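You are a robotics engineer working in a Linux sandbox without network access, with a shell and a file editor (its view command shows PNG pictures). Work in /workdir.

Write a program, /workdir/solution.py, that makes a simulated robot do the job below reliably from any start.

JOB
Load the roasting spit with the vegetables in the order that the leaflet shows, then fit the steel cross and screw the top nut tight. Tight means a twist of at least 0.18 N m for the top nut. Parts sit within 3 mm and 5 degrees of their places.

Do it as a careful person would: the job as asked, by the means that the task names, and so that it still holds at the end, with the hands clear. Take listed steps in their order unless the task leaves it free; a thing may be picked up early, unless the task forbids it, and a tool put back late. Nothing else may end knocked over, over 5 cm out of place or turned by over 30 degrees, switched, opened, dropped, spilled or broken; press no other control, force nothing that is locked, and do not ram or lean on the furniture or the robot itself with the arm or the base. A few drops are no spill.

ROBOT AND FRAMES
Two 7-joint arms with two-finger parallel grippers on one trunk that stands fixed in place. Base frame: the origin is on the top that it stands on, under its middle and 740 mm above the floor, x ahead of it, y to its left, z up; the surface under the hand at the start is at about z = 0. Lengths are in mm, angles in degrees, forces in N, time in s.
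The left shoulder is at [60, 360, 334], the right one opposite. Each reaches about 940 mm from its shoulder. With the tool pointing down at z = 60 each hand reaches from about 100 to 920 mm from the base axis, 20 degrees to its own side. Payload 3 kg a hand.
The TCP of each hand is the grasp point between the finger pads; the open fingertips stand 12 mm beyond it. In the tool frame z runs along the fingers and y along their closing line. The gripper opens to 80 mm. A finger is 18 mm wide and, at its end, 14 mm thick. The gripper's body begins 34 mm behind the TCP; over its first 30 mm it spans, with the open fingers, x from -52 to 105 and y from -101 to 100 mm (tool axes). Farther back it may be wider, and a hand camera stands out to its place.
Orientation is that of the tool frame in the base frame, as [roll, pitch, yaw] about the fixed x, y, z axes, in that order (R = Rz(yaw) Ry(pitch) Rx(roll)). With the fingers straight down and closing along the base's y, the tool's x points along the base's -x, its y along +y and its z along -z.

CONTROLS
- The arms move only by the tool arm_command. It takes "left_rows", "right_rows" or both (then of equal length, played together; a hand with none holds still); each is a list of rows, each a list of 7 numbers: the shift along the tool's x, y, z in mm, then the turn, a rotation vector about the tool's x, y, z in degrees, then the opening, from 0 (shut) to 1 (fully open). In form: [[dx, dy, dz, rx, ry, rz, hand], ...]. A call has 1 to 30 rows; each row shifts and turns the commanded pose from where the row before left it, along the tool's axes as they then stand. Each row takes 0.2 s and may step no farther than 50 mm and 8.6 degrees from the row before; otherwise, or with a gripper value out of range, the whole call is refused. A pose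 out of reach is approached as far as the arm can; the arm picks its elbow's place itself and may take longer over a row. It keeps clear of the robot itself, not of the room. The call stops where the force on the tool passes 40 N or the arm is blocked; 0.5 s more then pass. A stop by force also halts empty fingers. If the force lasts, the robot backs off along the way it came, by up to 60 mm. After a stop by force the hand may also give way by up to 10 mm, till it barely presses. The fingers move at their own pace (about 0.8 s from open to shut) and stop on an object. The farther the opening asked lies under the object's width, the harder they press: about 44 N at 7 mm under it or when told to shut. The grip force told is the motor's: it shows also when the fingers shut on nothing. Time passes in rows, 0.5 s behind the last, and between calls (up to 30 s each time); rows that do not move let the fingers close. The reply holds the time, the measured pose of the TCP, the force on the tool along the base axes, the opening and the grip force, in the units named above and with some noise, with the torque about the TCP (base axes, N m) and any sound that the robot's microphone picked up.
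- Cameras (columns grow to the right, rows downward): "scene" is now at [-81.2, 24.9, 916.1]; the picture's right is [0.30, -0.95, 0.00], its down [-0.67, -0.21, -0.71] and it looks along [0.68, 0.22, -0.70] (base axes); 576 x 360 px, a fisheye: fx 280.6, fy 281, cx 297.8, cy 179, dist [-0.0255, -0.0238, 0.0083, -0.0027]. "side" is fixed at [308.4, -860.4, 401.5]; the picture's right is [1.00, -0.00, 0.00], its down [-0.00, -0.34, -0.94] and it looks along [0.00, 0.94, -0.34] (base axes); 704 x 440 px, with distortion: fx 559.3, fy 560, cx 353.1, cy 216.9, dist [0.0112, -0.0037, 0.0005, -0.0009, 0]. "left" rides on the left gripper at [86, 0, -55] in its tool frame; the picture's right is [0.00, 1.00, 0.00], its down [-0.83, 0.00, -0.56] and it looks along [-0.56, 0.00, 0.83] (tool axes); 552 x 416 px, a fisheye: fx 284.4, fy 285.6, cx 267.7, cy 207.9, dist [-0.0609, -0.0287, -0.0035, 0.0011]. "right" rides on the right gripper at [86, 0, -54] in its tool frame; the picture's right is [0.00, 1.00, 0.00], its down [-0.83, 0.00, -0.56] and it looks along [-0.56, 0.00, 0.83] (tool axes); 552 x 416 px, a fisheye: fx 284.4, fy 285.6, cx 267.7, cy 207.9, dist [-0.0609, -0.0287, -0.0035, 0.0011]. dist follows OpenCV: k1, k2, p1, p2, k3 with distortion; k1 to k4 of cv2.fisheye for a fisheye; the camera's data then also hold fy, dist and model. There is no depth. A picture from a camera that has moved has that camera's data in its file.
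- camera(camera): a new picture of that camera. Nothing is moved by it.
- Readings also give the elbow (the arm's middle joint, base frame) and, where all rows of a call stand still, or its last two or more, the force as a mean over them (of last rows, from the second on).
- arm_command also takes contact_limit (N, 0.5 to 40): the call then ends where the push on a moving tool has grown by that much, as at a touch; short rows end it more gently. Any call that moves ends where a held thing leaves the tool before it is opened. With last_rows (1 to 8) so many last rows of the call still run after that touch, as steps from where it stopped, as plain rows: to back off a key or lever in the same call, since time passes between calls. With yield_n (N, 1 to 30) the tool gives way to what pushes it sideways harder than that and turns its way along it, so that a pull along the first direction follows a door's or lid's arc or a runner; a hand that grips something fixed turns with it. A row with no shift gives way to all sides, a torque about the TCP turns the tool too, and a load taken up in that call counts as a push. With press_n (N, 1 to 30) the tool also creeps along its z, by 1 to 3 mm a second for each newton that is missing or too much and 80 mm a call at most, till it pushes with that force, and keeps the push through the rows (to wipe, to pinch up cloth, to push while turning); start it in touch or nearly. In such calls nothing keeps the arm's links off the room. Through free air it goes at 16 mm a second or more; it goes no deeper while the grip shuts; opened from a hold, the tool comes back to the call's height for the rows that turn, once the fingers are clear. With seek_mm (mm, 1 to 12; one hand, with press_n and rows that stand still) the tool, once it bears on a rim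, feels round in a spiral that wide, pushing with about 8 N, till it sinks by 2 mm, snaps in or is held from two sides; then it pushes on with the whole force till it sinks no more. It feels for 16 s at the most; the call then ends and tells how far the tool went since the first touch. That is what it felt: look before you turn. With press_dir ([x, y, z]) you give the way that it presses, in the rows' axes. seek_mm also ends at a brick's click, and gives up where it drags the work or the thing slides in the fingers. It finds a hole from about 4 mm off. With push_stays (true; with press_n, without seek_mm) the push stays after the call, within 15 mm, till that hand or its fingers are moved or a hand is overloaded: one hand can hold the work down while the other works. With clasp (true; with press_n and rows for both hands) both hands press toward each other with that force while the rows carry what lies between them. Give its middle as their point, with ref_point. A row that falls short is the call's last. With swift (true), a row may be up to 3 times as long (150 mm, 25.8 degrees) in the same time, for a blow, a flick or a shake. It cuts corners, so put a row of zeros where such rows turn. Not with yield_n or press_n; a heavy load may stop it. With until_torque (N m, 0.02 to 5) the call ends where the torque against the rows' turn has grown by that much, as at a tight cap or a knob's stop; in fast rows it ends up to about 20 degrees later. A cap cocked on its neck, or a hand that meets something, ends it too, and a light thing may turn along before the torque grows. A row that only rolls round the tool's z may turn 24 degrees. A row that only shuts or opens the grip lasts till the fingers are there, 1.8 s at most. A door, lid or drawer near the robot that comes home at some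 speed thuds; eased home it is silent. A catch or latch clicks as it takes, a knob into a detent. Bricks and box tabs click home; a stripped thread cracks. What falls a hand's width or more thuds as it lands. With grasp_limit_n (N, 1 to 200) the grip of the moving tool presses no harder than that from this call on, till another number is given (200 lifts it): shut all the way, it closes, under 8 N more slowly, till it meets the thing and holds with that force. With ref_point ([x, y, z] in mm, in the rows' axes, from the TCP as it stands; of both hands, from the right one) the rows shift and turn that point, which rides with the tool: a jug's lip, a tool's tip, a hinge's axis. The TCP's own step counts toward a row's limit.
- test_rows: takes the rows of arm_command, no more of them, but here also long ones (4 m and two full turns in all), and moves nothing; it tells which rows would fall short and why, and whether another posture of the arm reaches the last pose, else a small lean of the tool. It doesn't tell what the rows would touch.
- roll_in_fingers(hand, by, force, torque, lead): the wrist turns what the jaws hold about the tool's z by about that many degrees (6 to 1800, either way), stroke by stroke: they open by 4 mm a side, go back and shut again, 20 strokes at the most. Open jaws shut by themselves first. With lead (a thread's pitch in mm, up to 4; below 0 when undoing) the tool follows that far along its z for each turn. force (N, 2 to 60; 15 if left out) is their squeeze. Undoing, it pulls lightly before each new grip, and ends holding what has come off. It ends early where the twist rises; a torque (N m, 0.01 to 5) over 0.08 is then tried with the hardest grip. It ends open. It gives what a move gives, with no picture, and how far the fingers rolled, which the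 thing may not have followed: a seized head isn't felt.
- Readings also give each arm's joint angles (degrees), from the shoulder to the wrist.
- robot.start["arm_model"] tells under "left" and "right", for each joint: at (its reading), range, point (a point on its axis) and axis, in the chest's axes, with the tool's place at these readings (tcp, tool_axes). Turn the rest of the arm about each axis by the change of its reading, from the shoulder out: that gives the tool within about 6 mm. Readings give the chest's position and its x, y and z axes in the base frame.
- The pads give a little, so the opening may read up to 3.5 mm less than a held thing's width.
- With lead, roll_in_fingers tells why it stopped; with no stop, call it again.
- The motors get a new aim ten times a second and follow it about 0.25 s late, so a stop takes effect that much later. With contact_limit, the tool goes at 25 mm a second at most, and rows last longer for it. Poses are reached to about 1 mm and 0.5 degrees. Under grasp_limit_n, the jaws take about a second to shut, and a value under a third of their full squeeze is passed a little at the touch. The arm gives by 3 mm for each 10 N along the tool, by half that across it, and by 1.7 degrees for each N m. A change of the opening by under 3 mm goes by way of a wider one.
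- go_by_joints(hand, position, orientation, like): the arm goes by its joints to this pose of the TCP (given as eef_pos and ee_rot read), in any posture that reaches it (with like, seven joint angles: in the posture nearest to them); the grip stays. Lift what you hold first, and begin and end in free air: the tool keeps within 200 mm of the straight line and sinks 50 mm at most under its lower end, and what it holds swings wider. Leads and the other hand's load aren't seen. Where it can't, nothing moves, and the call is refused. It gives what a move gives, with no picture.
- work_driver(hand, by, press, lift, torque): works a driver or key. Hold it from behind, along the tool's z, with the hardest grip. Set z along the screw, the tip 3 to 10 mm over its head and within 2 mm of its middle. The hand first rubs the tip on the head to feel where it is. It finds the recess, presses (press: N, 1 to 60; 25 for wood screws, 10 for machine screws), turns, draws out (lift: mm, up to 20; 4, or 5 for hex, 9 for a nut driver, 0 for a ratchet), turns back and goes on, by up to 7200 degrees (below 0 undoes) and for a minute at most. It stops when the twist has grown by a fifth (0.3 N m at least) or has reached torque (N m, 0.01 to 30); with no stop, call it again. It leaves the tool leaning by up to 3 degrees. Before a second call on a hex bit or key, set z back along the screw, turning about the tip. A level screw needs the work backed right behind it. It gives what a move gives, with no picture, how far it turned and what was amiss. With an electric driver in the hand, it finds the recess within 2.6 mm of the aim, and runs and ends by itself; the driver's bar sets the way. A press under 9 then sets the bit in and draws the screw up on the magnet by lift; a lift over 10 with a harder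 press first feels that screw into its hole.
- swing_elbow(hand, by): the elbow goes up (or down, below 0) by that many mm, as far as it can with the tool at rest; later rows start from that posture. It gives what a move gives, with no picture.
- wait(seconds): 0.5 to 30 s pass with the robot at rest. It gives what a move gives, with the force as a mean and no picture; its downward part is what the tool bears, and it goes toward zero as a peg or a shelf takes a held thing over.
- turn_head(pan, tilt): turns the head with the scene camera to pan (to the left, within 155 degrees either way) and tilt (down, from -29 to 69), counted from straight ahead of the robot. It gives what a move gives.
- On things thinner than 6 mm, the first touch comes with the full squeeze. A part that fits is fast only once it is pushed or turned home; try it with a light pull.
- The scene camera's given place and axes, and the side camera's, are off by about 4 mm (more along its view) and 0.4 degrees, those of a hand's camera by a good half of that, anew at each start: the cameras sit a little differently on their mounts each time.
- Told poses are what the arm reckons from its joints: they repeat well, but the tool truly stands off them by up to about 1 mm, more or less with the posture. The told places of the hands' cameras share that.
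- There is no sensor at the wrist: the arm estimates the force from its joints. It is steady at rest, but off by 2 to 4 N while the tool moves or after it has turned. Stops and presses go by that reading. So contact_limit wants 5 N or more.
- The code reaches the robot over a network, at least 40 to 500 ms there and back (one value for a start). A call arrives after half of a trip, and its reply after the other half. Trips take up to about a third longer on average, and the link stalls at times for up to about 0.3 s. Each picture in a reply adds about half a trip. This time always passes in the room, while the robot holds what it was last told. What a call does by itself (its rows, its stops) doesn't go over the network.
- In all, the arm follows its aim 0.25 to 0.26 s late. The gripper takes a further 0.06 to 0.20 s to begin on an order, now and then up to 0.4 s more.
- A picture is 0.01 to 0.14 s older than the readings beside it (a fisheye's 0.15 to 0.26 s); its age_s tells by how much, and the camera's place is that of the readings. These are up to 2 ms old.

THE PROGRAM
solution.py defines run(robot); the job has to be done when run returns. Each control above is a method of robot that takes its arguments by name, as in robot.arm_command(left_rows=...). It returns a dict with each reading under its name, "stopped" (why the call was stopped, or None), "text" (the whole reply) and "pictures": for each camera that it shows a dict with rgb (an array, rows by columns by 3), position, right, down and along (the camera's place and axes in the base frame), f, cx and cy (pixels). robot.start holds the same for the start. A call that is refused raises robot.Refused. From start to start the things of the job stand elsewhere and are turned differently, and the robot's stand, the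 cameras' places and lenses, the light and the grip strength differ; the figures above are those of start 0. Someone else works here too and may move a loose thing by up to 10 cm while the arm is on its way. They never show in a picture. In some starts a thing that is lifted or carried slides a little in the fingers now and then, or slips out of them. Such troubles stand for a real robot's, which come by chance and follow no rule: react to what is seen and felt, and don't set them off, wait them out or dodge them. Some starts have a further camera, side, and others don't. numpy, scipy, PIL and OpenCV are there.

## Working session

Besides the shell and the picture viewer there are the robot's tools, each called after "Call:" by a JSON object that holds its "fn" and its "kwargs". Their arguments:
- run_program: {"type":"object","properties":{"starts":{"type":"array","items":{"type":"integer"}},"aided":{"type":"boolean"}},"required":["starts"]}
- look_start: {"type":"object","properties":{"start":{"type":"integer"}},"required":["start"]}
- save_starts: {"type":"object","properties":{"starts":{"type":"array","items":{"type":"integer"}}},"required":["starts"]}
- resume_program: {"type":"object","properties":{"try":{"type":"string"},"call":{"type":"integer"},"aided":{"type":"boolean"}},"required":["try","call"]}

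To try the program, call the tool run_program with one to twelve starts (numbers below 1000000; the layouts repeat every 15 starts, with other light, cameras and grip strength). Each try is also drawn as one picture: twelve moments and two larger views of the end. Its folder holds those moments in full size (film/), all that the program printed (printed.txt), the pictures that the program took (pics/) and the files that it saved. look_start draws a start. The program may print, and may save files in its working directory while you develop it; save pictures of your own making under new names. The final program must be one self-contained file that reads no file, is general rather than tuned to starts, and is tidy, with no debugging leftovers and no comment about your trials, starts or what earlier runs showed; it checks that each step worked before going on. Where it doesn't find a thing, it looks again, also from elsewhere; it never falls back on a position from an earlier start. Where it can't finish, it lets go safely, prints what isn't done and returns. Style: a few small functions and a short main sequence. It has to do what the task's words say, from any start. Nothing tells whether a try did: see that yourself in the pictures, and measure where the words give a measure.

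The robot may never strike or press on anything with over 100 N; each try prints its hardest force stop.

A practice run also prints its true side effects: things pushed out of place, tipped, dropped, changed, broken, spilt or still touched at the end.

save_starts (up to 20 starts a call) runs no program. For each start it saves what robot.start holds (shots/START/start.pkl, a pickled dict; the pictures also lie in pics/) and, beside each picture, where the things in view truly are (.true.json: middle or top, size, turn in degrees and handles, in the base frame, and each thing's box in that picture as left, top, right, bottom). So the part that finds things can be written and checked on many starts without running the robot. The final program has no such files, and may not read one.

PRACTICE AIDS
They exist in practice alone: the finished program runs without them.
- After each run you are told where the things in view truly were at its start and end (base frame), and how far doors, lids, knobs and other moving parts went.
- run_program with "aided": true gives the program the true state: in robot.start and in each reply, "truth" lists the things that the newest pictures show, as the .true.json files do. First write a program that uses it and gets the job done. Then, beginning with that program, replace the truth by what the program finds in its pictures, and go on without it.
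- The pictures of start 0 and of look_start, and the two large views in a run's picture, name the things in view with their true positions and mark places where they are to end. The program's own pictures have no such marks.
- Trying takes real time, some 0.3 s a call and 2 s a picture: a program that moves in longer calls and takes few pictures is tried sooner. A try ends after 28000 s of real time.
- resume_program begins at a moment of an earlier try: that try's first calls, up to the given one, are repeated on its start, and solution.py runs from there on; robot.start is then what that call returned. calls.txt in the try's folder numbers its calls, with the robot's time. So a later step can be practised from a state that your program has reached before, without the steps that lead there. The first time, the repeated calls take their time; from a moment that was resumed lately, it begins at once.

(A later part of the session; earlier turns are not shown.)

Call:
{"fn": "run_program", "kwargs": {"starts": [30,31,32,33,34,35,36,37,38,39,40,41]}}

```text
start 30: the program ran to its end; ended at 1030 s after 597 calls; force stops 0; side effects: none; picture: runs/017_start30/film.png
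truly, at the start (base frame, mm): spit pan middle [282.0, -10.0, 88.0], turned -91.0 degrees; post sleeve middle [427.0, -394.0, 101.0], turned -88.0 degrees; skewer middle [423.0, -229.0, 81.0], turned -88.0 degrees; new potato middle [190.0, 220.0, 27.0], turned -108.0 degrees; carrot chunk middle [259.0, 194.0, 22.0], turned -108.0 degrees; red onion middle [329.0, 168.0, 25.0], turned -108.0 degrees; skewer middle [424.0, -269.0, 81.0], turned -88.0 degrees; red onion middle [347.0, 242.0, 25.0], turned -28.0 degrees; carrot chunk middle [278.0, 268.0, 22.0], turned -28.0 degrees; new potato middle [208.0, 294.0, 27.0], turned -28.0 degrees; skewer middle [426.0, -309.0, 81.0], turned -88.0 degrees; new potato middle [238.0, 365.0, 27.0], turned 52.0 degrees; carrot chunk middle [307.0, 338.0, 22.0], turned 52.0 degrees; red onion middle [376.0, 312.0, 25.0], turned 52.0 degrees; skewer middle [427.0, -349.0, 81.0], turned -88.0 degrees; red onion middle [395.0, 386.0, 25.0], turned 132.0 degrees
truly, at the end (base frame, mm): spit pan middle [282.0, -10.0, 88.0], turned -91.0 degrees; post sleeve middle [282.0, -10.0, 79.0], turned -76.0 degrees; skewer middle [323.0, 30.0, 87.0], turned -76.0 degrees; new potato middle [241.0, 32.0, 56.0], turned -94.0 degrees; carrot chunk middle [324.0, 30.0, 85.0], turned -135.0 degrees; red onion middle [324.0, 30.0, 54.0], turned 176.0 degrees; skewer middle [241.0, 31.0, 87.0], turned -46.0 degrees; red onion middle [241.0, 31.0, 120.0], turned 17.0 degrees; carrot chunk middle [241.0, 31.0, 89.0], turned 4.0 degrees; new potato middle [323.0, -51.0, 56.0], turned -14.0 degrees; skewer middle [240.0, -51.0, 87.0], turned -91.0 degrees; new potato middle [324.0, 30.0, 118.0], turned 51.0 degrees; carrot chunk middle [241.0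, -51.0, 85.0], turned -23.0 degrees; red onion middle [323.0, -53.0, 120.0], turned 36.0 degrees; skewer middle [323.0, -52.0, 87.0], turned 74.0 degrees; red onion middle [240.0, -52.0, 54.0], turned 57.0 degrees
Done: the spit is loaded and its nut is tight.

start 31: the program ran to its end; ended at 990 s after 573 calls; force stops 0; side effects: none; picture: runs/017_start31/film.png
truly, at the start (base frame, mm): spit pan middle [271.0, -25.0, 88.0], turned -99.0 degrees; post sleeve middle [389.0, -399.0, 101.0], turned -97.0 degrees; skewer middle [410.0, -235.0, 81.0], turned -97.0 degrees; new potato middle [177.0, 232.0, 27.0], turned -114.0 degrees; carrot chunk middle [244.0, 200.0, 22.0], turned -114.0 degrees; red onion middle [311.0, 168.0, 25.0], turned -114.0 degrees; skewer middle [405.0, -275.0, 81.0], turned -97.0 degrees; red onion middle [335.0, 240.0, 25.0], turned -34.0 degrees; carrot chunk middle [269.0, 272.0, 22.0], turned -34.0 degrees; new potato middle [202.0, 304.0, 27.0], turned -34.0 degrees; skewer middle [401.0, -314.0, 81.0], turned -97.0 degrees; new potato middle [238.0, 372.0, 27.0], turned 46.0 degrees; carrot chunk middle [305.0, 339.0, 22.0], turned 46.0 degrees; red onion middle [371.0, 307.0, 25.0], turned 46.0 degrees; skewer middle [396.0, -354.0, 81.0], turned -97.0 degrees; red onion middle [396.0, 379.0, 25.0], turned 126.0 degrees
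truly, at the end (base frame, mm): spit pan middle [271.0, -25.0, 88.0], turned -99.0 degrees; post sleeve middle [271.0, -24.0, 79.0], turned 51.0 degrees; skewer middle [318.0, 9.0, 87.0], turned -84.0 degrees; new potato middle [237.0, 23.0, 56.0], turned -110.0 degrees; carrot chunk middle [317.0, 9.0, 85.0], turned -166.0 degrees; red onion middle [318.0, 10.0, 54.0], turned 179.0 degrees; skewer middle [237.0, 23.0, 87.0], turned -39.0 degrees; red onion middle [224.0, -58.0, 54.0], turned -103.0 degrees; carrot chunk middle [237.0, 23.0, 89.0], turned -14.0 degrees; new potato middle [317.0, 9.0, 118.0], turned 45.0 degrees; skewer middle [224.0, -58.0, 87.0], turned -84.0 degrees; new potato middle [305.0, -71.0, 56.0], turned -33.0 degrees; carrot chunk middle [223.0, -58.0, 85.0], turned -25.0 degrees; red onion middle [306.0, -73.0, 120.0], turned 22.0 degrees; skewer middle [305.0, -72.0, 87.0], turned -9.0 degrees; red onion middle [237.0, 22.0, 120.0], turned 43.0 degrees
Done: the spit is loaded and its nut is tight.

start 32: the program ran to its end; ended at 1017 s after 619 calls; force stops 0; side effects: none; picture: runs/017_start32/film.png
truly, at the start (base frame, mm): spit pan middle [342.0, -23.0, 88.0], turned -88.0 degrees; post sleeve middle [405.0, -348.0, 101.0], turned -100.0 degrees; skewer middle [435.0, -185.0, 81.0], turned -100.0 degrees; new potato middle [240.0, 177.0, 27.0], turned -99.0 degrees; carrot chunk middle [313.0, 163.0, 22.0], turned -99.0 degrees; red onion middle [386.0, 148.0, 25.0], turned -99.0 degrees; skewer middle [428.0, -225.0, 81.0], turned -100.0 degrees; red onion middle [392.0, 224.0, 25.0], turned -19.0 degrees; carrot chunk middle [319.0, 239.0, 22.0], turned -19.0 degrees; new potato middle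 [247.0, 253.0, 27.0], turned -19.0 degrees; skewer middle [421.0, -264.0, 81.0], turned -100.0 degrees; new potato middle [265.0, 328.0, 27.0], turned 61.0 degrees; carrot chunk middle [337.0, 313.0, 22.0], turned 61.0 degrees; red onion middle [410.0, 298.0, 25.0], turned 61.0 degrees; skewer middle [414.0, -304.0, 81.0], turned -100.0 degrees; red onion middle [416.0, 374.0, 25.0], turned 141.0 degrees
truly, at the end (base frame, mm): spit pan middle [342.0, -23.0, 88.0], turned -88.0 degrees; post sleeve middle [342.0, -24.0, 79.0], turned -73.0 degrees; skewer middle [382.0, 19.0, 87.0], turned -88.0 degrees; new potato middle [301.0, 17.0, 56.0], turned -114.0 degrees; carrot chunk middle [382.0, 18.0, 85.0], turned -107.0 degrees; red onion middle [382.0, 19.0, 54.0], turned -155.0 degrees; skewer middle [300.0, 16.0, 87.0], turned -28.0 degrees; red onion middle [303.0, -67.0, 54.0], turned -99.0 degrees; carrot chunk middle [300.0, 17.0, 89.0], turned 27.0 degrees; new potato middle [384.0, -63.0, 56.0], turned -8.0 degrees; skewer middle [302.0, -66.0, 87.0], turned -104.0 degrees; new potato middle [382.0, 19.0, 118.0], turned -13.0 degrees; carrot chunk middle [302.0, -66.0, 85.0], turned -21.0 degrees; red onion middle [384.0, -64.0, 120.0], turned 34.0 degrees; skewer middle [384.0, -63.0, 87.0], turned -13.0 degrees; red onion middle [300.0, 15.0, 120.0], turned 160.0 degrees
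Done: the spit is loaded and its nut is tight.

start 33: the program crashed; ended at 980 s after 598 calls; force stops 0; side effects: sp knob is still touched; picture: runs/017_start33/film.png
truly, at the start (base frame, mm): spit pan middle [287.0, -12.0, 88.0], turned -81.0 degrees; post sleeve middle [413.0, -355.0, 101.0], turned -81.0 degrees; skewer middle [390.0, -191.0, 81.0], turned -81.0 degrees; new potato middle [242.0, 223.0, 27.0], turned -102.0 degrees; carrot chunk middle [314.0, 206.0, 22.0], turned -102.0 degrees; red onion middle [386.0, 188.0, 25.0], turned -102.0 degrees; skewer middle [396.0, -231.0, 81.0], turned -81.0 degrees; red onion middle [395.0, 263.0, 25.0], turned -22.0 degrees; carrot chunk middle [323.0, 281.0, 22.0], turned -22.0 degrees; new potato middle [251.0, 299.0, 27.0], turned -22.0 degrees; skewer middle [402.0, -270.0, 81.0], turned -81.0 degrees; new potato middle [273.0, 372.0, 27.0], turned 58.0 degrees; carrot chunk middle [344.0, 354.0, 22.0], turned 58.0 degrees; red onion middle [416.0, 337.0, 25.0], turned 58.0 degrees; skewer middle [408.0, -310.0, 81.0], turned -81.0 degrees; red onion middle [426.0, 412.0, 25.0], turned 138.0 degrees
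truly, at the end (base frame, mm): spit pan middle [287.0, -12.0, 88.0], turned -81.0 degrees; post sleeve middle [288.0, -12.0, 79.0], turned -81.0 degrees; skewer middle [322.0, 34.0, 87.0], turned -81.0 degrees; new potato middle [241.0, 22.0, 56.0], turned -65.0 degrees; carrot chunk middle [321.0, 35.0, 85.0], turned -121.0 degrees; red onion middle [254.0, -60.0, 54.0], turned -166.0 degrees; skewer middle [241.0, 21.0, 87.0], turned -36.0 degrees; red onion middle [335.0, -48.0, 120.0], turned -26.0 degrees; carrot chunk middle [241.0, 21.0, 89.0], turned -19.0 degrees; new potato middle [335.0, -45.0, 56.0], turned 2.0 degrees; skewer middle [253.0, -59.0, 87.0], turned -81.0 degrees; new potato middle [322.0, 35.0, 118.0], turned 24.0 degrees; carrot chunk middle [254.0, -60.0, 85.0], turned -12.0 degrees; red onion middle [241.0, 21.0, 120.0], turned 83.0 degrees; skewer middle [302.0, -16.0, 15.0], turned 22.0 degrees; red onion middle [321.0, 34.0, 54.0], turned 74.0 degrees
Stopped: the left arm stopped short. Not fitted: nut
Traceback (most recent call last):
  File "solution.py", line 1135, in run
    try: _run(r)
         ~~~~^^^
  File "solution.py", line 1100, in run
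    cook.clear_hands()
    ~~~~~~~~~~~~~~~~^^
  File "solution.py", line 1084, in clear_hands
    hand.set_down(hand.grasp)
    ~~~~~~~~~~~~~^^^^^^^^^^^^
  File "solution.py", line 547, in set_down
    self.travel(raised(goal, 60))
    ~~~~~~~~~~~^^^^^^^^^^^^^^^^^^
  File "solution.py", line 499, in travel
    self.move(stage, step=45 if stage[Z] > SAFE - 5 else 28)
    ~~~~~~~~~^^^^^^^^^^^^^^^^^^^^^^^^^^^^^^^^^^^^^^^^^^^^^^^
  File "solution.py", line 469, in move
    raise (Setback if len(self.blocked) < 6 else Stuck)(f'the {self.side} arm stopped short')
<run_path>.Stuck: the left arm stopped short

start 34: the program ran to its end; ended at 973 s after 585 calls; force stops 0; side effects: none; picture: runs/017_start34/film.png
truly, at the start (base frame, mm): spit pan middle [261.0, -20.0, 88.0], turned -83.0 degrees; post sleeve middle [425.0, -258.0, 101.0], turned -90.0 degrees; skewer middle [428.0, -93.0, 81.0], turned -91.0 degrees; new potato middle [259.0, 167.0, 27.0], turned -85.0 degrees; carrot chunk middle [333.0, 171.0, 22.0], turned -85.0 degrees; red onion middle [407.0, 174.0, 25.0], turned -85.0 degrees; skewer middle [428.0, -133.0, 81.0], turned -91.0 degrees; red onion middle [395.0, 249.0, 25.0], turned -5.0 degrees; carrot chunk middle [321.0, 246.0, 22.0], turned -5.0 degrees; new potato middle [247.0, 243.0, 27.0], turned -5.0 degrees; skewer middle [427.0, -173.0, 81.0], turned -91.0 degrees; new potato middle [247.0, 319.0, 27.0], turned 75.0 degrees; carrot chunk middle [321.0, 322.0, 22.0], turned 75.0 degrees; red onion middle [395.0, 325.0, 25.0], turned 75.0 degrees; skewer middle [427.0, -213.0, 81.0], turned -91.0 degrees; red onion middle [382.0, 400.0, 25.0], turned 155.0 degrees
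truly, at the end (base frame, mm): spit pan middle [261.0, -20.0, 88.0], turned -83.0 degrees; post sleeve middle [260.0, -20.0, 79.0], turned -113.0 degrees; skewer middle [296.0, 26.0, 87.0], turned -96.0 degrees; new potato middle [216.0, 16.0, 56.0], turned -78.0 degrees; carrot chunk middle [296.0, 26.0, 85.0], turned -138.0 degrees; red onion middle [295.0, 25.0, 54.0], turned -107.0 degrees; skewer middle [215.0, 15.0, 87.0], turned -25.0 degrees; red onion middle [226.0, -67.0, 54.0], turned -91.0 degrees; carrot chunk middle [216.0, 16.0, 89.0], turned 46.0 degrees; new potato middle [306.0, -57.0, 56.0], turned -20.0 degrees; skewer middle [225.0, -66.0, 87.0], turned -83.0 degrees; new potato middle [296.0, 26.0, 118.0], turned -8.0 degrees; carrot chunk middle [226.0, -66.0, 85.0], turned -22.0 degrees; red onion middle [216.0, 15.0, 120.0], turned 82.0 degrees; skewer middle [307.0, -56.0, 87.0], turned -8.0 degrees; red onion middle [307.0, -56.0, 120.0], turned 134.0 degrees
Done: the spit is loaded and its nut is tight.

start 35: the program ran to its end; ended at 880 s after 544 calls; force stops 0; side effects: none; picture: runs/017_start35/film.png
truly, at the start (base frame, mm): spit pan middle [349.0, -20.0, 88.0], turned -100.0 degrees; post sleeve middle [439.0, -380.0, 101.0], turned -87.0 degrees; skewer middle [432.0, -215.0, 81.0], turned -87.0 degrees; new potato middle [293.0, 169.0, 27.0], turned -90.0 degrees; carrot chunk middle [367.0, 167.0, 22.0], turned -90.0 degrees; red onion middle [441.0, 164.0, 25.0], turned -90.0 degrees; skewer middle [434.0, -255.0, 81.0], turned -87.0 degrees; red onion middle [434.0, 240.0, 25.0], turned -10.0 degrees; carrot chunk middle [360.0, 243.0, 22.0], turned -10.0 degrees; new potato middle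 [286.0, 245.0, 27.0], turned -10.0 degrees; skewer middle [436.0, -295.0, 81.0], turned -87.0 degrees; new potato middle [291.0, 321.0, 27.0], turned 70.0 degrees; carrot chunk middle [365.0, 319.0, 22.0], turned 70.0 degrees; red onion middle [439.0, 316.0, 25.0], turned 70.0 degrees; skewer middle [438.0, -334.0, 81.0], turned -87.0 degrees; red onion middle [433.0, 392.0, 25.0], turned 150.0 degrees
truly, at the end (base frame, mm): spit pan middle [349.0, -20.0, 88.0], turned -100.0 degrees; post sleeve middle [349.0, -20.0, 79.0], turned -85.0 degrees; skewer middle [397.0, 13.0, 87.0], turned -85.0 degrees; new potato middle [302.0, -52.0, 118.0], turned 117.0 degrees; carrot chunk middle [397.0, 13.0, 85.0], turned 171.0 degrees; red onion middle [435.0, 178.0, 27.0], turned -133.0 degrees; skewer middle [316.0, 27.0, 87.0], turned -40.0 degrees; red onion middle [396.0, 12.0, 54.0], turned -112.0 degrees; carrot chunk middle [317.0, 27.0, 89.0], turned 23.0 degrees; new potato middle [316.0, 28.0, 56.0], turned 67.0 degrees; skewer middle [301.0, -53.0, 87.0], turned -85.0 degrees; new potato middle [382.0, -68.0, 56.0], turned 54.0 degrees; carrot chunk middle [301.0, -53.0, 85.0], turned 11.0 degrees; red onion middle [301.0, -54.0, 54.0], turned -35.0 degrees; skewer middle [382.0, -68.0, 87.0], turned -10.0 degrees; red onion middle [315.0, 26.0, 120.0], turned 109.0 degrees
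Stopped: no onion is within reach. Not fitted: onion, cross, nut

start 36: the program ran to its end; ended at 1077 s after 561 calls; force stops 0; side effects: none; picture: runs/017_start36/film.png
truly, at the start (base frame, mm): spit pan middle [322.0, -35.0, 88.0], turned -87.0 degrees; post sleeve middle [392.0, -352.0, 101.0], turned -104.0 degrees; skewer middle [433.0, -192.0, 81.0], turned -104.0 degrees; new potato middle [181.0, 216.0, 27.0], turned -115.0 degrees; carrot chunk middle [247.0, 182.0, 22.0], turned -115.0 degrees; red onion middle [313.0, 147.0, 25.0], turned -115.0 degrees; skewer middle [423.0, -231.0, 81.0], turned -104.0 degrees; red onion middle [340.0, 218.0, 25.0], turned -35.0 degrees; carrot chunk middle [274.0, 253.0, 22.0], turned -35.0 degrees; new potato middle [209.0, 287.0, 27.0], turned -35.0 degrees; skewer middle [414.0, -270.0, 81.0], turned -104.0 degrees; new potato middle [247.0, 353.0, 27.0], turned 45.0 degrees; carrot chunk middle [312.0, 319.0, 22.0], turned 45.0 degrees; red onion middle [378.0, 284.0, 25.0], turned 45.0 degrees; skewer middle [404.0, -309.0, 81.0], turned -104.0 degrees; red onion middle [405.0, 356.0, 25.0], turned 125.0 degrees
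truly, at the end (base frame, mm): spit pan middle [323.0, -35.0, 88.0], turned -87.0 degrees; post sleeve middle [322.0, -35.0, 79.0], turned -72.0 degrees; skewer middle [361.0, 8.0, 87.0], turned -117.0 degrees; new potato middle [278.0, 3.0, 56.0], turned -81.0 degrees; carrot chunk middle [361.0, 9.0, 85.0], turned -157.0 degrees; red onion middle [362.0, 9.0, 54.0], turned -172.0 degrees; skewer middle [279.0, 4.0, 87.0], turned -28.0 degrees; red onion middle [285.0, -77.0, 54.0], turned -92.0 degrees; carrot chunk middle [280.0, 4.0, 89.0], turned 26.0 degrees; new potato middle [365.0, -73.0, 56.0], turned -18.0 degrees; skewer middle [284.0, -78.0, 87.0], turned -87.0 degrees; new potato middle [361.0, 8.0, 118.0], turned 48.0 degrees; carrot chunk middle [285.0, -78.0, 85.0], turned -26.0 degrees; red onion middle [366.0, -75.0, 120.0], turned 32.0 degrees; skewer middle [366.0, -74.0, 87.0], turned -12.0 degrees; red onion middle [279.0, 3.0, 120.0], turned 53.0 degrees
Done: the spit is loaded and its nut is tight.

start 37: the program ran to its end; ended at 1453 s after 825 calls; force stops 0; side effects: none; picture: runs/017_start37/film.png
truly, at the start (base frame, mm): spit pan middle [318.0, 265.0, 88.0], turned -92.0 degrees; post sleeve middle [431.0, -64.0, 101.0], turned -88.0 degrees; skewer middle [426.0, 102.0, 81.0], turned -88.0 degrees; new potato middle [229.0, 459.0, 27.0], turned -72.0 degrees; carrot chunk middle [300.0, 478.0, 22.0], turned -72.0 degrees; red onion middle [371.0, 498.0, 25.0], turned -72.0 degrees; skewer middle [428.0, 62.0, 81.0], turned -88.0 degrees; red onion middle [343.0, 568.0, 25.0], turned 8.0 degrees; carrot chunk middle [271.0, 549.0, 22.0], turned 8.0 degrees; new potato middle [200.0, 529.0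, 27.0], turned 8.0 degrees; skewer middle [429.0, 22.0, 81.0], turned -88.0 degrees; new potato middle [183.0, 603.0, 27.0], turned 88.0 degrees; carrot chunk middle [254.0, 623.0, 22.0], turned 88.0 degrees; red onion middle [326.0, 642.0, 25.0], turned 88.0 degrees; skewer middle [431.0, -18.0, 81.0], turned -88.0 degrees; red onion middle [297.0, 713.0, 25.0], turned 168.0 degrees
truly, at the end (base frame, mm): spit pan middle [318.0, 265.0, 88.0], turned -92.0 degrees; post sleeve middle [318.0, 265.0, 79.0], turned -62.0 degrees; skewer middle [275.0, 226.0, 87.0], turned -137.0 degrees; new potato middle [274.0, 225.0, 118.0], turned 149.0 degrees; carrot chunk middle [356.0, 222.0, 89.0], turned -134.0 degrees; red onion middle [356.0, 223.0, 120.0], turned 79.0 degrees; skewer middle [278.0, 308.0, 87.0], turned -49.0 degrees; red onion middle [277.0, 307.0, 120.0], turned -25.0 degrees; carrot chunk middle [275.0, 225.0, 85.0], turned -147.0 degrees; new potato middle [359.0, 303.0, 118.0], turned -24.0 degrees; skewer middle [357.0, 222.0, 87.0], turned 54.0 degrees; new potato middle [278.0, 308.0, 56.0], turned -22.0 degrees; carrot chunk middle [278.0, 307.0, 89.0], turned -52.0 degrees; red onion middle [274.0, 225.0, 54.0], turned -49.0 degrees; skewer middle [360.0, 304.0, 87.0], turned -105.0 degrees; red onion middle [360.0, 303.0, 54.0], turned -126.0 degrees
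Done: the spit is loaded and its nut is tight.

start 38: the program ran to its end; ended at 1418 s after 786 calls; force stops 0; side effects: none; picture: runs/017_start38/film.png
truly, at the start (base frame, mm): spit pan middle [278.0, 269.0, 88.0], turned -83.0 degrees; post sleeve middle [389.0, -52.0, 101.0], turned -106.0 degrees; skewer middle [437.0, 106.0, 81.0], turned -106.0 degrees; new potato middle [184.0, 478.0, 27.0], turned -89.0 degrees; carrot chunk middle [258.0, 476.0, 22.0], turned -89.0 degrees; red onion middle [333.0, 474.0, 25.0], turned -89.0 degrees; skewer middle [426.0, 67.0, 81.0], turned -106.0 degrees; red onion middle [325.0, 550.0, 25.0], turned -9.0 degrees; carrot chunk middle [251.0, 552.0, 22.0], turned -9.0 degrees; new potato middle [177.0, 554.0, 27.0], turned -9.0 degrees; skewer middle [415.0, 29.0, 81.0], turned -106.0 degrees; new potato middle [182.0, 630.0, 27.0], turned 71.0 degrees; carrot chunk middle [256.0, 628.0, 22.0], turned 71.0 degrees; red onion middle [330.0, 626.0, 25.0], turned 71.0 degrees; skewer middle [404.0, -9.0, 81.0], turned -106.0 degrees; red onion middle [323.0, 702.0, 25.0], turned 151.0 degrees
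truly, at the end (base frame, mm): spit pan middle [278.0, 269.0, 88.0], turned -83.0 degrees; post sleeve middle [278.0, 269.0, 79.0], turned -68.0 degrees; skewer middle [324.0, 233.0, 87.0], turned -53.0 degrees; new potato middle [242.0, 223.0, 118.0], turned 146.0 degrees; carrot chunk middle [324.0, 232.0, 89.0], turned -143.0 degrees; red onion middle [324.0, 232.0, 120.0], turned -127.0 degrees; skewer middle [242.0, 224.0, 87.0], turned -98.0 degrees; red onion middle [233.0, 306.0, 120.0], turned -106.0 degrees; carrot chunk middle [242.0, 223.0, 85.0], turned 169.0 degrees; new potato middle [313.0, 314.0, 118.0], turned -76.0 degrees; skewer middle [233.0, 305.0, 87.0], turned -38.0 degrees; new potato middle [325.0, 233.0, 56.0], turned -19.0 degrees; carrot chunk middle [232.0, 306.0, 89.0], turned 63.0 degrees; red onion middle [242.0, 224.0, 54.0], turned -56.0 degrees; skewer middle [314.0, 315.0, 87.0], turned -98.0 degrees; red onion middle [313.0, 314.0, 54.0], turned -126.0 degrees
Done: the spit is loaded and its nut is tight.

start 39: the program ran to its end; ended at 1131 s after 689 calls; force stops 0; side effects: none; picture: runs/017_start39/film.png
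truly, at the start (base frame, mm): spit pan middle [270.0, 177.0, 88.0], turned -81.0 degrees; post sleeve middle [395.0, -168.0, 101.0], turned -94.0 degrees; skewer middle [407.0, -3.0, 81.0], turned -94.0 degrees; new potato middle [205.0, 362.0, 27.0], turned -86.0 degrees; carrot chunk middle [279.0, 365.0, 22.0], turned -86.0 degrees; red onion middle [353.0, 368.0, 25.0], turned -86.0 degrees; skewer middle [405.0, -43.0, 81.0], turned -94.0 degrees; red onion middle [341.0, 443.0, 25.0], turned -6.0 degrees; carrot chunk middle [267.0, 440.0, 22.0], turned -6.0 degrees; new potato middle [193.0, 438.0, 27.0], turned -6.0 degrees; skewer middle [402.0, -83.0, 81.0], turned -94.0 degrees; new potato middle [193.0, 514.0, 27.0], turned 74.0 degrees; carrot chunk middle [267.0, 517.0, 22.0], turned 74.0 degrees; red onion middle [341.0, 519.0, 25.0], turned 74.0 degrees; skewer middle [399.0, -123.0, 81.0], turned -94.0 degrees; red onion middle [329.0, 595.0, 25.0], turned 154.0 degrees
truly, at the end (base frame, mm): spit pan middle [270.0, 177.0, 88.0], turned -81.0 degrees; post sleeve middle [269.0, 178.0, 79.0], turned -67.0 degrees; skewer middle [316.0, 143.0, 87.0], turned -83.0 degrees; new potato middle [224.0, 212.0, 56.0], turned 105.0 degrees; carrot chunk middle [223.0, 212.0, 89.0], turned -74.0 degrees; red onion middle [224.0, 213.0, 120.0], turned 132.0 degrees; skewer middle [223.0, 212.0, 87.0], turned -51.0 degrees; red onion middle [316.0, 143.0, 120.0], turned -42.0 degrees; carrot chunk middle [316.0, 143.0, 89.0], turned -58.0 degrees; new potato middle [236.0, 132.0, 118.0], turned -99.0 degrees; skewer middle [304.0, 224.0, 87.0], turned -97.0 degrees; new potato middle [304.0, 224.0, 118.0], turned 66.0 degrees; carrot chunk middle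 [236.0, 131.0, 85.0], turned -93.0 degrees; red onion middle [236.0, 131.0, 54.0], turned -68.0 degrees; red onion middle [305.0, 225.0, 54.0], turned 133.0 degrees; carrot chunk middle [303.0, 224.0, 85.0], turned 105.0 degrees
Done: the spit is loaded and its nut is tight.

start 40: the program ran to its end; ended at 1009 s after 610 calls; force stops 0; side effects: none; picture: runs/017_start40/film.png
truly, at the start (base frame, mm): spit pan middle [299.0, -22.0, 88.0], turned -105.0 degrees; post sleeve middle [394.0, -362.0, 101.0], turned -97.0 degrees; skewer middle [415.0, -198.0, 81.0], turned -97.0 degrees; new potato middle [266.0, 193.0, 27.0], turned -80.0 degrees; carrot chunk middle [339.0, 203.0, 22.0], turned -80.0 degrees; red onion middle [413.0, 213.0, 25.0], turned -80.0 degrees; skewer middle [410.0, -237.0, 81.0], turned -97.0 degrees; red onion middle [394.0, 287.0, 25.0], turned 0.0 degrees; carrot chunk middle [320.0, 277.0, 22.0], turned 0.0 degrees; new potato middle [247.0, 267.0, 27.0], turned 0.0 degrees; skewer middle [405.0, -277.0, 81.0], turned -97.0 degrees; new potato middle [239.0, 343.0, 27.0], turned 80.0 degrees; carrot chunk middle [313.0, 353.0, 22.0], turned 80.0 degrees; red onion middle [386.0, 363.0, 25.0], turned 80.0 degrees; skewer middle [401.0, -317.0, 81.0], turned -97.0 degrees; red onion middle [367.0, 437.0, 25.0], turned 160.0 degrees
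truly, at the end (base frame, mm): spit pan middle [299.0, -22.0, 88.0], turned -105.0 degrees; post sleeve middle [299.0, -22.0, 79.0], turned -75.0 degrees; skewer middle [349.0, 6.0, 87.0], turned -93.0 degrees; new potato middle [271.0, 29.0, 56.0], turned -22.0 degrees; carrot chunk middle [348.0, 6.0, 85.0], turned -138.0 degrees; red onion middle [349.0, 6.0, 54.0], turned 159.0 degrees; skewer middle [271.0, 28.0, 87.0], turned -61.0 degrees; red onion middle [249.0, -51.0, 54.0], turned -125.0 degrees; carrot chunk middle [271.0, 28.0, 89.0], turned 30.0 degrees; new potato middle [328.0, -73.0, 56.0], turned -16.0 degrees; skewer middle [249.0, -51.0, 87.0], turned -105.0 degrees; new potato middle [349.0, 6.0, 118.0], turned -26.0 degrees; carrot chunk middle [249.0, -51.0, 85.0], turned -34.0 degrees; red onion middle [271.0, 28.0, 120.0], turned 53.0 degrees; skewer middle [328.0, -72.0, 87.0], turned 45.0 degrees; red onion middle [328.0, -72.0, 120.0], turned 97.0 degrees
Done: the spit is loaded and its nut is tight.

start 41: the program ran to its end; ended at 1038 s after 623 calls; force stops 0; side effects: none; picture: runs/017_start41/film.png
truly, at the start (base frame, mm): spit pan middle [320.0, -4.0, 88.0], turned -88.0 degrees; post sleeve middle [430.0, -340.0, 101.0], turned -87.0 degrees; skewer middle [423.0, -175.0, 81.0], turned -87.0 degrees; new potato middle [263.0, 180.0, 27.0], turned -79.0 degrees; carrot chunk middle [336.0, 191.0, 22.0], turned -79.0 degrees; red onion middle [410.0, 202.0, 25.0], turned -79.0 degrees; skewer middle [425.0, -215.0, 81.0], turned -87.0 degrees; red onion middle [390.0, 276.0, 25.0], turned 1.0 degrees; carrot chunk middle [316.0, 265.0, 22.0], turned 1.0 degrees; new potato middle [243.0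, 254.0, 27.0], turned 1.0 degrees; skewer middle [427.0, -255.0, 81.0], turned -87.0 degrees; new potato middle [235.0, 330.0, 27.0], turned 81.0 degrees; carrot chunk middle [308.0, 341.0, 22.0], turned 81.0 degrees; red onion middle [382.0, 351.0, 25.0], turned 81.0 degrees; skewer middle [429.0, -295.0, 81.0], turned -87.0 degrees; red onion middle [362.0, 425.0, 25.0], turned 161.0 degrees
truly, at the end (base frame, mm): spit pan middle [320.0, -4.0, 88.0], turned -88.0 degrees; post sleeve middle [320.0, -4.0, 79.0], turned -73.0 degrees; skewer middle [359.0, 38.0, 87.0], turned -88.0 degrees; new potato middle [277.0, 35.0, 56.0], turned -3.0 degrees; carrot chunk middle [358.0, 38.0, 85.0], turned -112.0 degrees; red onion middle [359.0, 38.0, 54.0], turned 170.0 degrees; skewer middle [277.0, 35.0, 87.0], turned -44.0 degrees; red onion middle [280.0, -48.0, 54.0], turned -147.0 degrees; carrot chunk middle [277.0, 34.0, 89.0], turned 49.0 degrees; new potato middle [361.0, -43.0, 56.0], turned 78.0 degrees; skewer middle [280.0, -47.0, 87.0], turned -88.0 degrees; new potato middle [359.0, 38.0, 118.0], turned -8.0 degrees; carrot chunk middle [280.0, -47.0, 85.0], turned -21.0 degrees; red onion middle [277.0, 34.0, 120.0], turned 69.0 degrees; skewer middle [362.0, -44.0, 87.0], turned 2.0 degrees; red onion middle [362.0, -43.0, 120.0], turned 116.0 degrees
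Done: the spit is loaded and its nut is tight.
```

```bash
cd /workdir; python dev/sm.py 017_start33 017_start35 | cut -c1-330; for i in 30 31 32 34 36 37 38 39 40 41; do echo == $i; grep PRINT runs/017_start$i/log.txt | cut -c7- | sort | uniq -c; grep -c 'leant\|stopped in' runs/017_start$i/log.txt; grep 'roll' runs/017_start$i/log.txt | tail -1 | cut -c1-420; done
```

```text
== 017_start33
 PAN(287.5 -12.8 9.1 q0.83) PAN(288.0 -12.3 9.3 q0.84)
sleeve r (415,-355) y69 t-0 >y69 t0 pan(0.1 -0.6 q0.86) seat(0.8 1.4 q0.74)
skewer r (390,-192) y69 t2 >y69 t-0 pan(-0.3 0.2 q0.85) seat(-0.1 -0.5 q0.65)
skewer r (401,-232) y84 t1 >y129 t-0 pan(-0.3 0.3 q0.84) seat(-2.2 1.9 q0.64)
skewer r (400,-271) y69 t1 >y69 t0 pan(-0.5 0.3 q0.86) seat(0.2 0.4 q0.54)
skewer r (402,-311) y39 t2 >y129 t0 pan(-0.0 -0.2 q0.81) seat(-1.2 -0.7 q0.41)
onion l (426,411) y-60 t0 >y-126 t-0 held(-3 1 -1 q0.63) pan(-0.1 -0.1 q0.65) seat(0.1 -0.7 q0.53)
potato r (242,223) y120 t0 >y144 t-0 held(1 -1 1 q0.64) pan(-0.2 0.1 q0.67) seat(-0.4 0.3 q0.52)
onion l (386,187) y-60 t0 >y-126 t0 held(0 -1 2 q0.70) pan(-0.5 0.1 q0.53) seat(1.4 0.1 q0.40 UNFILLED) seat(0.6 0.1 q0.56)
potato r (252,300) y120 t0 >y144 t-0 held(0 0 0 q0.68) pan(0.1 -0.4 q0.54) seat(0.8 0.8 q0.70)
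carrot r (314,206) y75 t0 >y54 t0 held(1 -1 -1 q0.70) pan(0.4 -0.1 q0.49) seat(0.0 -0.2 q0.68)
carrot r (324,282) y120 t0 >y144 t0 held(1 -1 -1 q0.68) pan(-0.5 0.4 q0.56) seat(0.3 -0.3 q0.68)
carrot r (345,356) y120 t0 >y54 t0 held(1 -1 -1 q0.72) pan(0.2 0.1 q0.53) seat(0.1 -0.8 q0.73)
carrot l (355,431) y-15 t-12 >y-51 t-12 held(2 -2 -1 q0.70) pan(0.4 -0.9 q0.63) seat(-0.4 0.2 q0.76)
potato r (273,372) y90 t0 >y54 t-0 held(3 -1 -9 q0.70) pan(0.1 -0.2 q0.67) seat(1.3 1.1 q0.55)
onion l (416,338) y-60 t0 >y-36 t-0 held(1 -1 1 q0.60) pan(0.5 -0.7 q0.46) seat(0.8 -0.4 q0.54)
potato l (285,448) y-15 t-32 >y-111 t-32 held(1 -2 -1 q0.69) pan(-0.2 -1.1 q0.48) seat(-0.6 1.0 q0.61)
onion l (395,262) y-30 t0 >y-36 t-0 held(-1 0 -1 q0.68) pan(0.2 0.2 q0.43) seat(0.0 -2.0 q0.48)
cross l (194,-212) y-114 t-0 STOP#545 !!cross: it slipped out of the fingers
cross l (193,-212) y-113 t0 >y-81 t0 held(1 0 0 q0.38) pan(0.3 -0.1 q0.39) seat(-0.4 -1.2 q0.67)
nut l (221,-339) y-45 t-12 STOP#592 !!nut: the left arm stopped short STOP#593 !!nut: the left arm stopped short STOP#594 !!nut: the left arm stopped short STOP#595 !!nut: the left arm stopped short STOP#596 !!nut: the left arm stopped short STOP#597 !!Stopped: the left arm stopped short. Not fitted: nut STOP#598
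== 017_start35
 PAN(349.1 -20.7 -10.1 q0.83) PAN(349.0 -20.4 -10.3 q0.82)
sleeve r (440,-380) y63 t-0 >y65 t0 pan(0.0 0.2 q0.84) seat(0.1 1.5 q0.47)
skewer r (434,-216) y63 t2 >y65 t0 pan(-0.1 0.2 q0.83) seat(0.4 0.7 q0.61)
skewer r (436,-256) y63 t1 >y110 t-0 pan(-0.2 0.2 q0.82) seat(-0.2 0.2 q0.50)
skewer r (432,-297) y63 t2 >y65 t0 pan(-0.1 0.0 q0.85) seat(1.0 2.3 q0.48)
skewer r (432,-335) y33 t1 >y110 t0 pan(-0.2 -0.1 q0.82) seat(1.9 0.2 q0.59)
onion l (441,164) y-30 t0 STOP#189 !!onion: it slipped out of the fingers
onion l (434,239) y-45 t0 >y-145 t0 held(-1 1 0 q0.63) pan(0.2 0.1 q0.69) seat(-0.6 -0.5 q0.60)
potato r (293,168) y135 t0 STOP#237 !!potato: it slipped out of the fingers
potato r (286,245) y45 t0 >y125 t0 held(1 -1 -1 q0.64) pan(-0.2 0.1 q0.61) seat(-0.6 1.3 q0.51)
onion l (439,315) y-46 t0 >y-145 t0 held(-2 1 0 q0.60) pan(-0.1 0.4 q0.57) seat(-1.4 -1.3 q0.37)
potato r (292,321) y135 t0 >y125 t0 held(0 0 1 q0.58) pan(-0.1 -0.1 q0.49) seat(-0.8 0.1 q0.65)
carrot r (367,166) y135 t0 >y35 t-0 held(1 -1 0 q0.57) pan(0.0 0.3 q0.51) seat(-0.3 -0.5 q0.61)
carrot r (360,243) y90 t0 >y125 t-0 held(1 -1 -1 q0.62) pan(-0.2 -0.1 q0.53) seat(1.1 -0.5 q0.60)
carrot r (366,319) y90 t0 >y35 t-0 held(1 -1 0 q0.62) pan(-0.0 0.2 q0.54) seat(-0.1 0.6 q0.64)
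carrot l (360,394) y-15 t-12 >y-70 t-12 held(0 0 0 q0.65) pan(-0.0 -0.1 q0.67) seat(-1.0 0.2 q0.72)
potato r (284,396) y240 t-12 >y35 t-12 held(-1 0 1 q0.59) pan(0.3 0.4 q0.65) seat(-0.8 -1.1 q0.59)
onion l (433,391) y-15 t0 >y-55 t-0 held(-1 1 2 q0.56) pan(0.2 0.1 q0.53) seat(-1.5 -0.1 q0.66)
potato r (286,171) y213 t-41 >y50 t20 held(1 -2 5 q0.53) pan(-0.8 -0.1 q0.55) seat(0.7 1.5 q0.52) !!Stopped: no onion is within reach. Not fitted: onion, cross, nut
== 30
      1 Done: the spit is loaded and its nut is tight.
      1 carrot: it slipped out of the fingers
      1 carrot: things are not where they were seen before
4
   #585 1018s/1832 roll l {'hand': 'left', 'by': 1080, 'force': 20, 'torque': 0.3, 'lead': 1.25} [282.0, -10.6, 183.2] [-179.1, 1.0, 108.0] F [-0.4, -0.7, -0.1] Mz 0.0 w 50.6 0.2 q [33, -6, 26, 150, 6, 34, -18] fingers rolled: 229.0 strokes: 5 stopped: the twist at the wrist rose to the torque asked for
== 31
      1 Done: the spit is loaded and its nut is tight.
      1 carrot: things are not where they were seen before
0
   #564 978s/1778 roll l {'hand': 'left', 'by': 1080, 'force': 20, 'torque': 0.3, 'lead': 1.25} [271.1, -24.4, 184.1] [179.8, -0.3, 117.2] F [-0.2, 1.7, -0.2] Mz -0.13 w 51.4 0.1 q [33, -4, 28, 148, 3, 36, -4] fingers rolled: 209.0 strokes: 4 stopped: the twist at the wrist rose to the torque asked for
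== 32
      1 Done: the spit is loaded and its nut is tight.
      1 onion: it slipped out of the fingers
      1 potato: things are not where they were seen before
4
   #608 1007s/1808 roll l {'hand': 'left', 'by': 1080, 'force': 20, 'torque': 0.3, 'lead': 1.25} [341.7, -23.7, 186.9] [178.1, 0.0, 142.7] F [0.9, -1.1, 0.1] Mz 0.03 w 50.8 0.1 q [28, 2, 26, 141, -4, 38, 20] fingers rolled: 208.0 strokes: 5 stopped: the twist at the wrist rose to the torque asked for
== 34
      1 Done: the spit is loaded and its nut is tight.
      1 onion: things are not where they were seen before
      1 sleeve: things are not where they were seen before
0
   #576 962s/1794 roll l {'hand': 'left', 'by': 1080, 'force': 20, 'torque': 0.3, 'lead': 1.25} [261.2, -20.7, 184.3] [179.8, -0.7, 126.0] F [0.4, 1.9, -0.7] Mz -0.07 w 51.5 0.1 q [33, -6, 30, 149, 5, 36, 5] fingers rolled: 209.0 strokes: 4 stopped: the twist at the wrist rose to the torque asked for
== 36
      1 Done: the spit is loaded and its nut is tight.
3
   #548 1064s/1855 roll l {'hand': 'left', 'by': 1080, 'force': 20, 'torque': 0.3, 'lead': 1.25} [323.7, -35.9, 185.0] [-180.0, -0.2, 127.0] F [-0.5, 0.9, -1.5] Mz 0.03 w 50.1 0.0 q [29, 2, 27, 141, -1, 38, 4] fingers rolled: 218.0 strokes: 4 stopped: the twist at the wrist rose to the torque asked for
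== 37
      1 Done: the spit is loaded and its nut is tight.
      1 onion: it slipped out of the fingers
      1 skewer: it slipped out of the fingers
6
   #815 1440s/2440 roll r {'hand': 'right', 'by': 1080, 'force': 20, 'torque': 0.3, 'lead': 1.25} [317.7, 264.8, 183.5] [180.0, 0.6, -67.4] F [-1.4, 1.3, -0.8] Mz -0.2 w 51.0 0.0 q [42, 35, 30, 97, -20, 54, -33] fingers rolled: 260.0 strokes: 5 stopped: the twist at the wrist rose to the torque asked for
== 38
      1 Done: the spit is loaded and its nut is tight.
      1 potato: it slipped out of the fingers
4
   #775 1404s/2405 roll r {'hand': 'right', 'by': 1080, 'force': 20, 'torque': 0.3, 'lead': 1.25} [277.5, 269.5, 184.3] [-179.9, 0.6, -59.2] F [-0.1, -1.0, 1.1] Mz -0.04 w 50.0 0.1 q [43, 34, 32, 99, -21, 53, -37] fingers rolled: 235.0 strokes: 5 stopped: the twist at the wrist rose to the torque asked for
== 39
      1 Done: the spit is loaded and its nut is tight.
      2 potato: it slipped out of the fingers
2
   #680 1120s/1938 roll r {'hand': 'right', 'by': 1080, 'force': 20, 'torque': 0.3, 'lead': 1.25} [270.2, 176.3, 185.3] [-179.4, 0.5, -77.1] F [-0.4, -1.3, -1.2] Mz -0.28 w 50.3 0.0 q [36, 18, 34, 121, -15, 43, -24] fingers rolled: 274.0 strokes: 4 stopped: the twist at the wrist rose to the torque asked for
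== 40
      1 Done: the spit is loaded and its nut is tight.
1
   #601 998s/1796 roll l {'hand': 'left', 'by': 1080, 'force': 20, 'torque': 0.3, 'lead': 1.25} [300.2, -22.8, 185.5] [-180.0, 0.1, 123.7] F [-2.0, 1.0, -2.4] Mz -0.06 w 50.8 0.1 q [30, -3, 28, 146, 2, 36, 0] fingers rolled: 209.0 strokes: 4 stopped: the twist at the wrist rose to the torque asked for
== 41
      1 Done: the spit is loaded and its nut is tight.
      1 onion: things are not where they were seen before
0
   #612 1027s/1880 roll l {'hand': 'left', 'by': 1080, 'force': 20, 'torque': 0.3, 'lead': 1.25} [319.6, -4.8, 184.5] [-179.5, 0.3, 119.6] F [-0.4, -0.4, 0.9] Mz 0.17 w 50.6 0.0 q [29, -3, 26, 147, 3, 36, -8] fingers rolled: 229.0 strokes: 4 stopped: the twist at the wrist rose to the torque asked for
```

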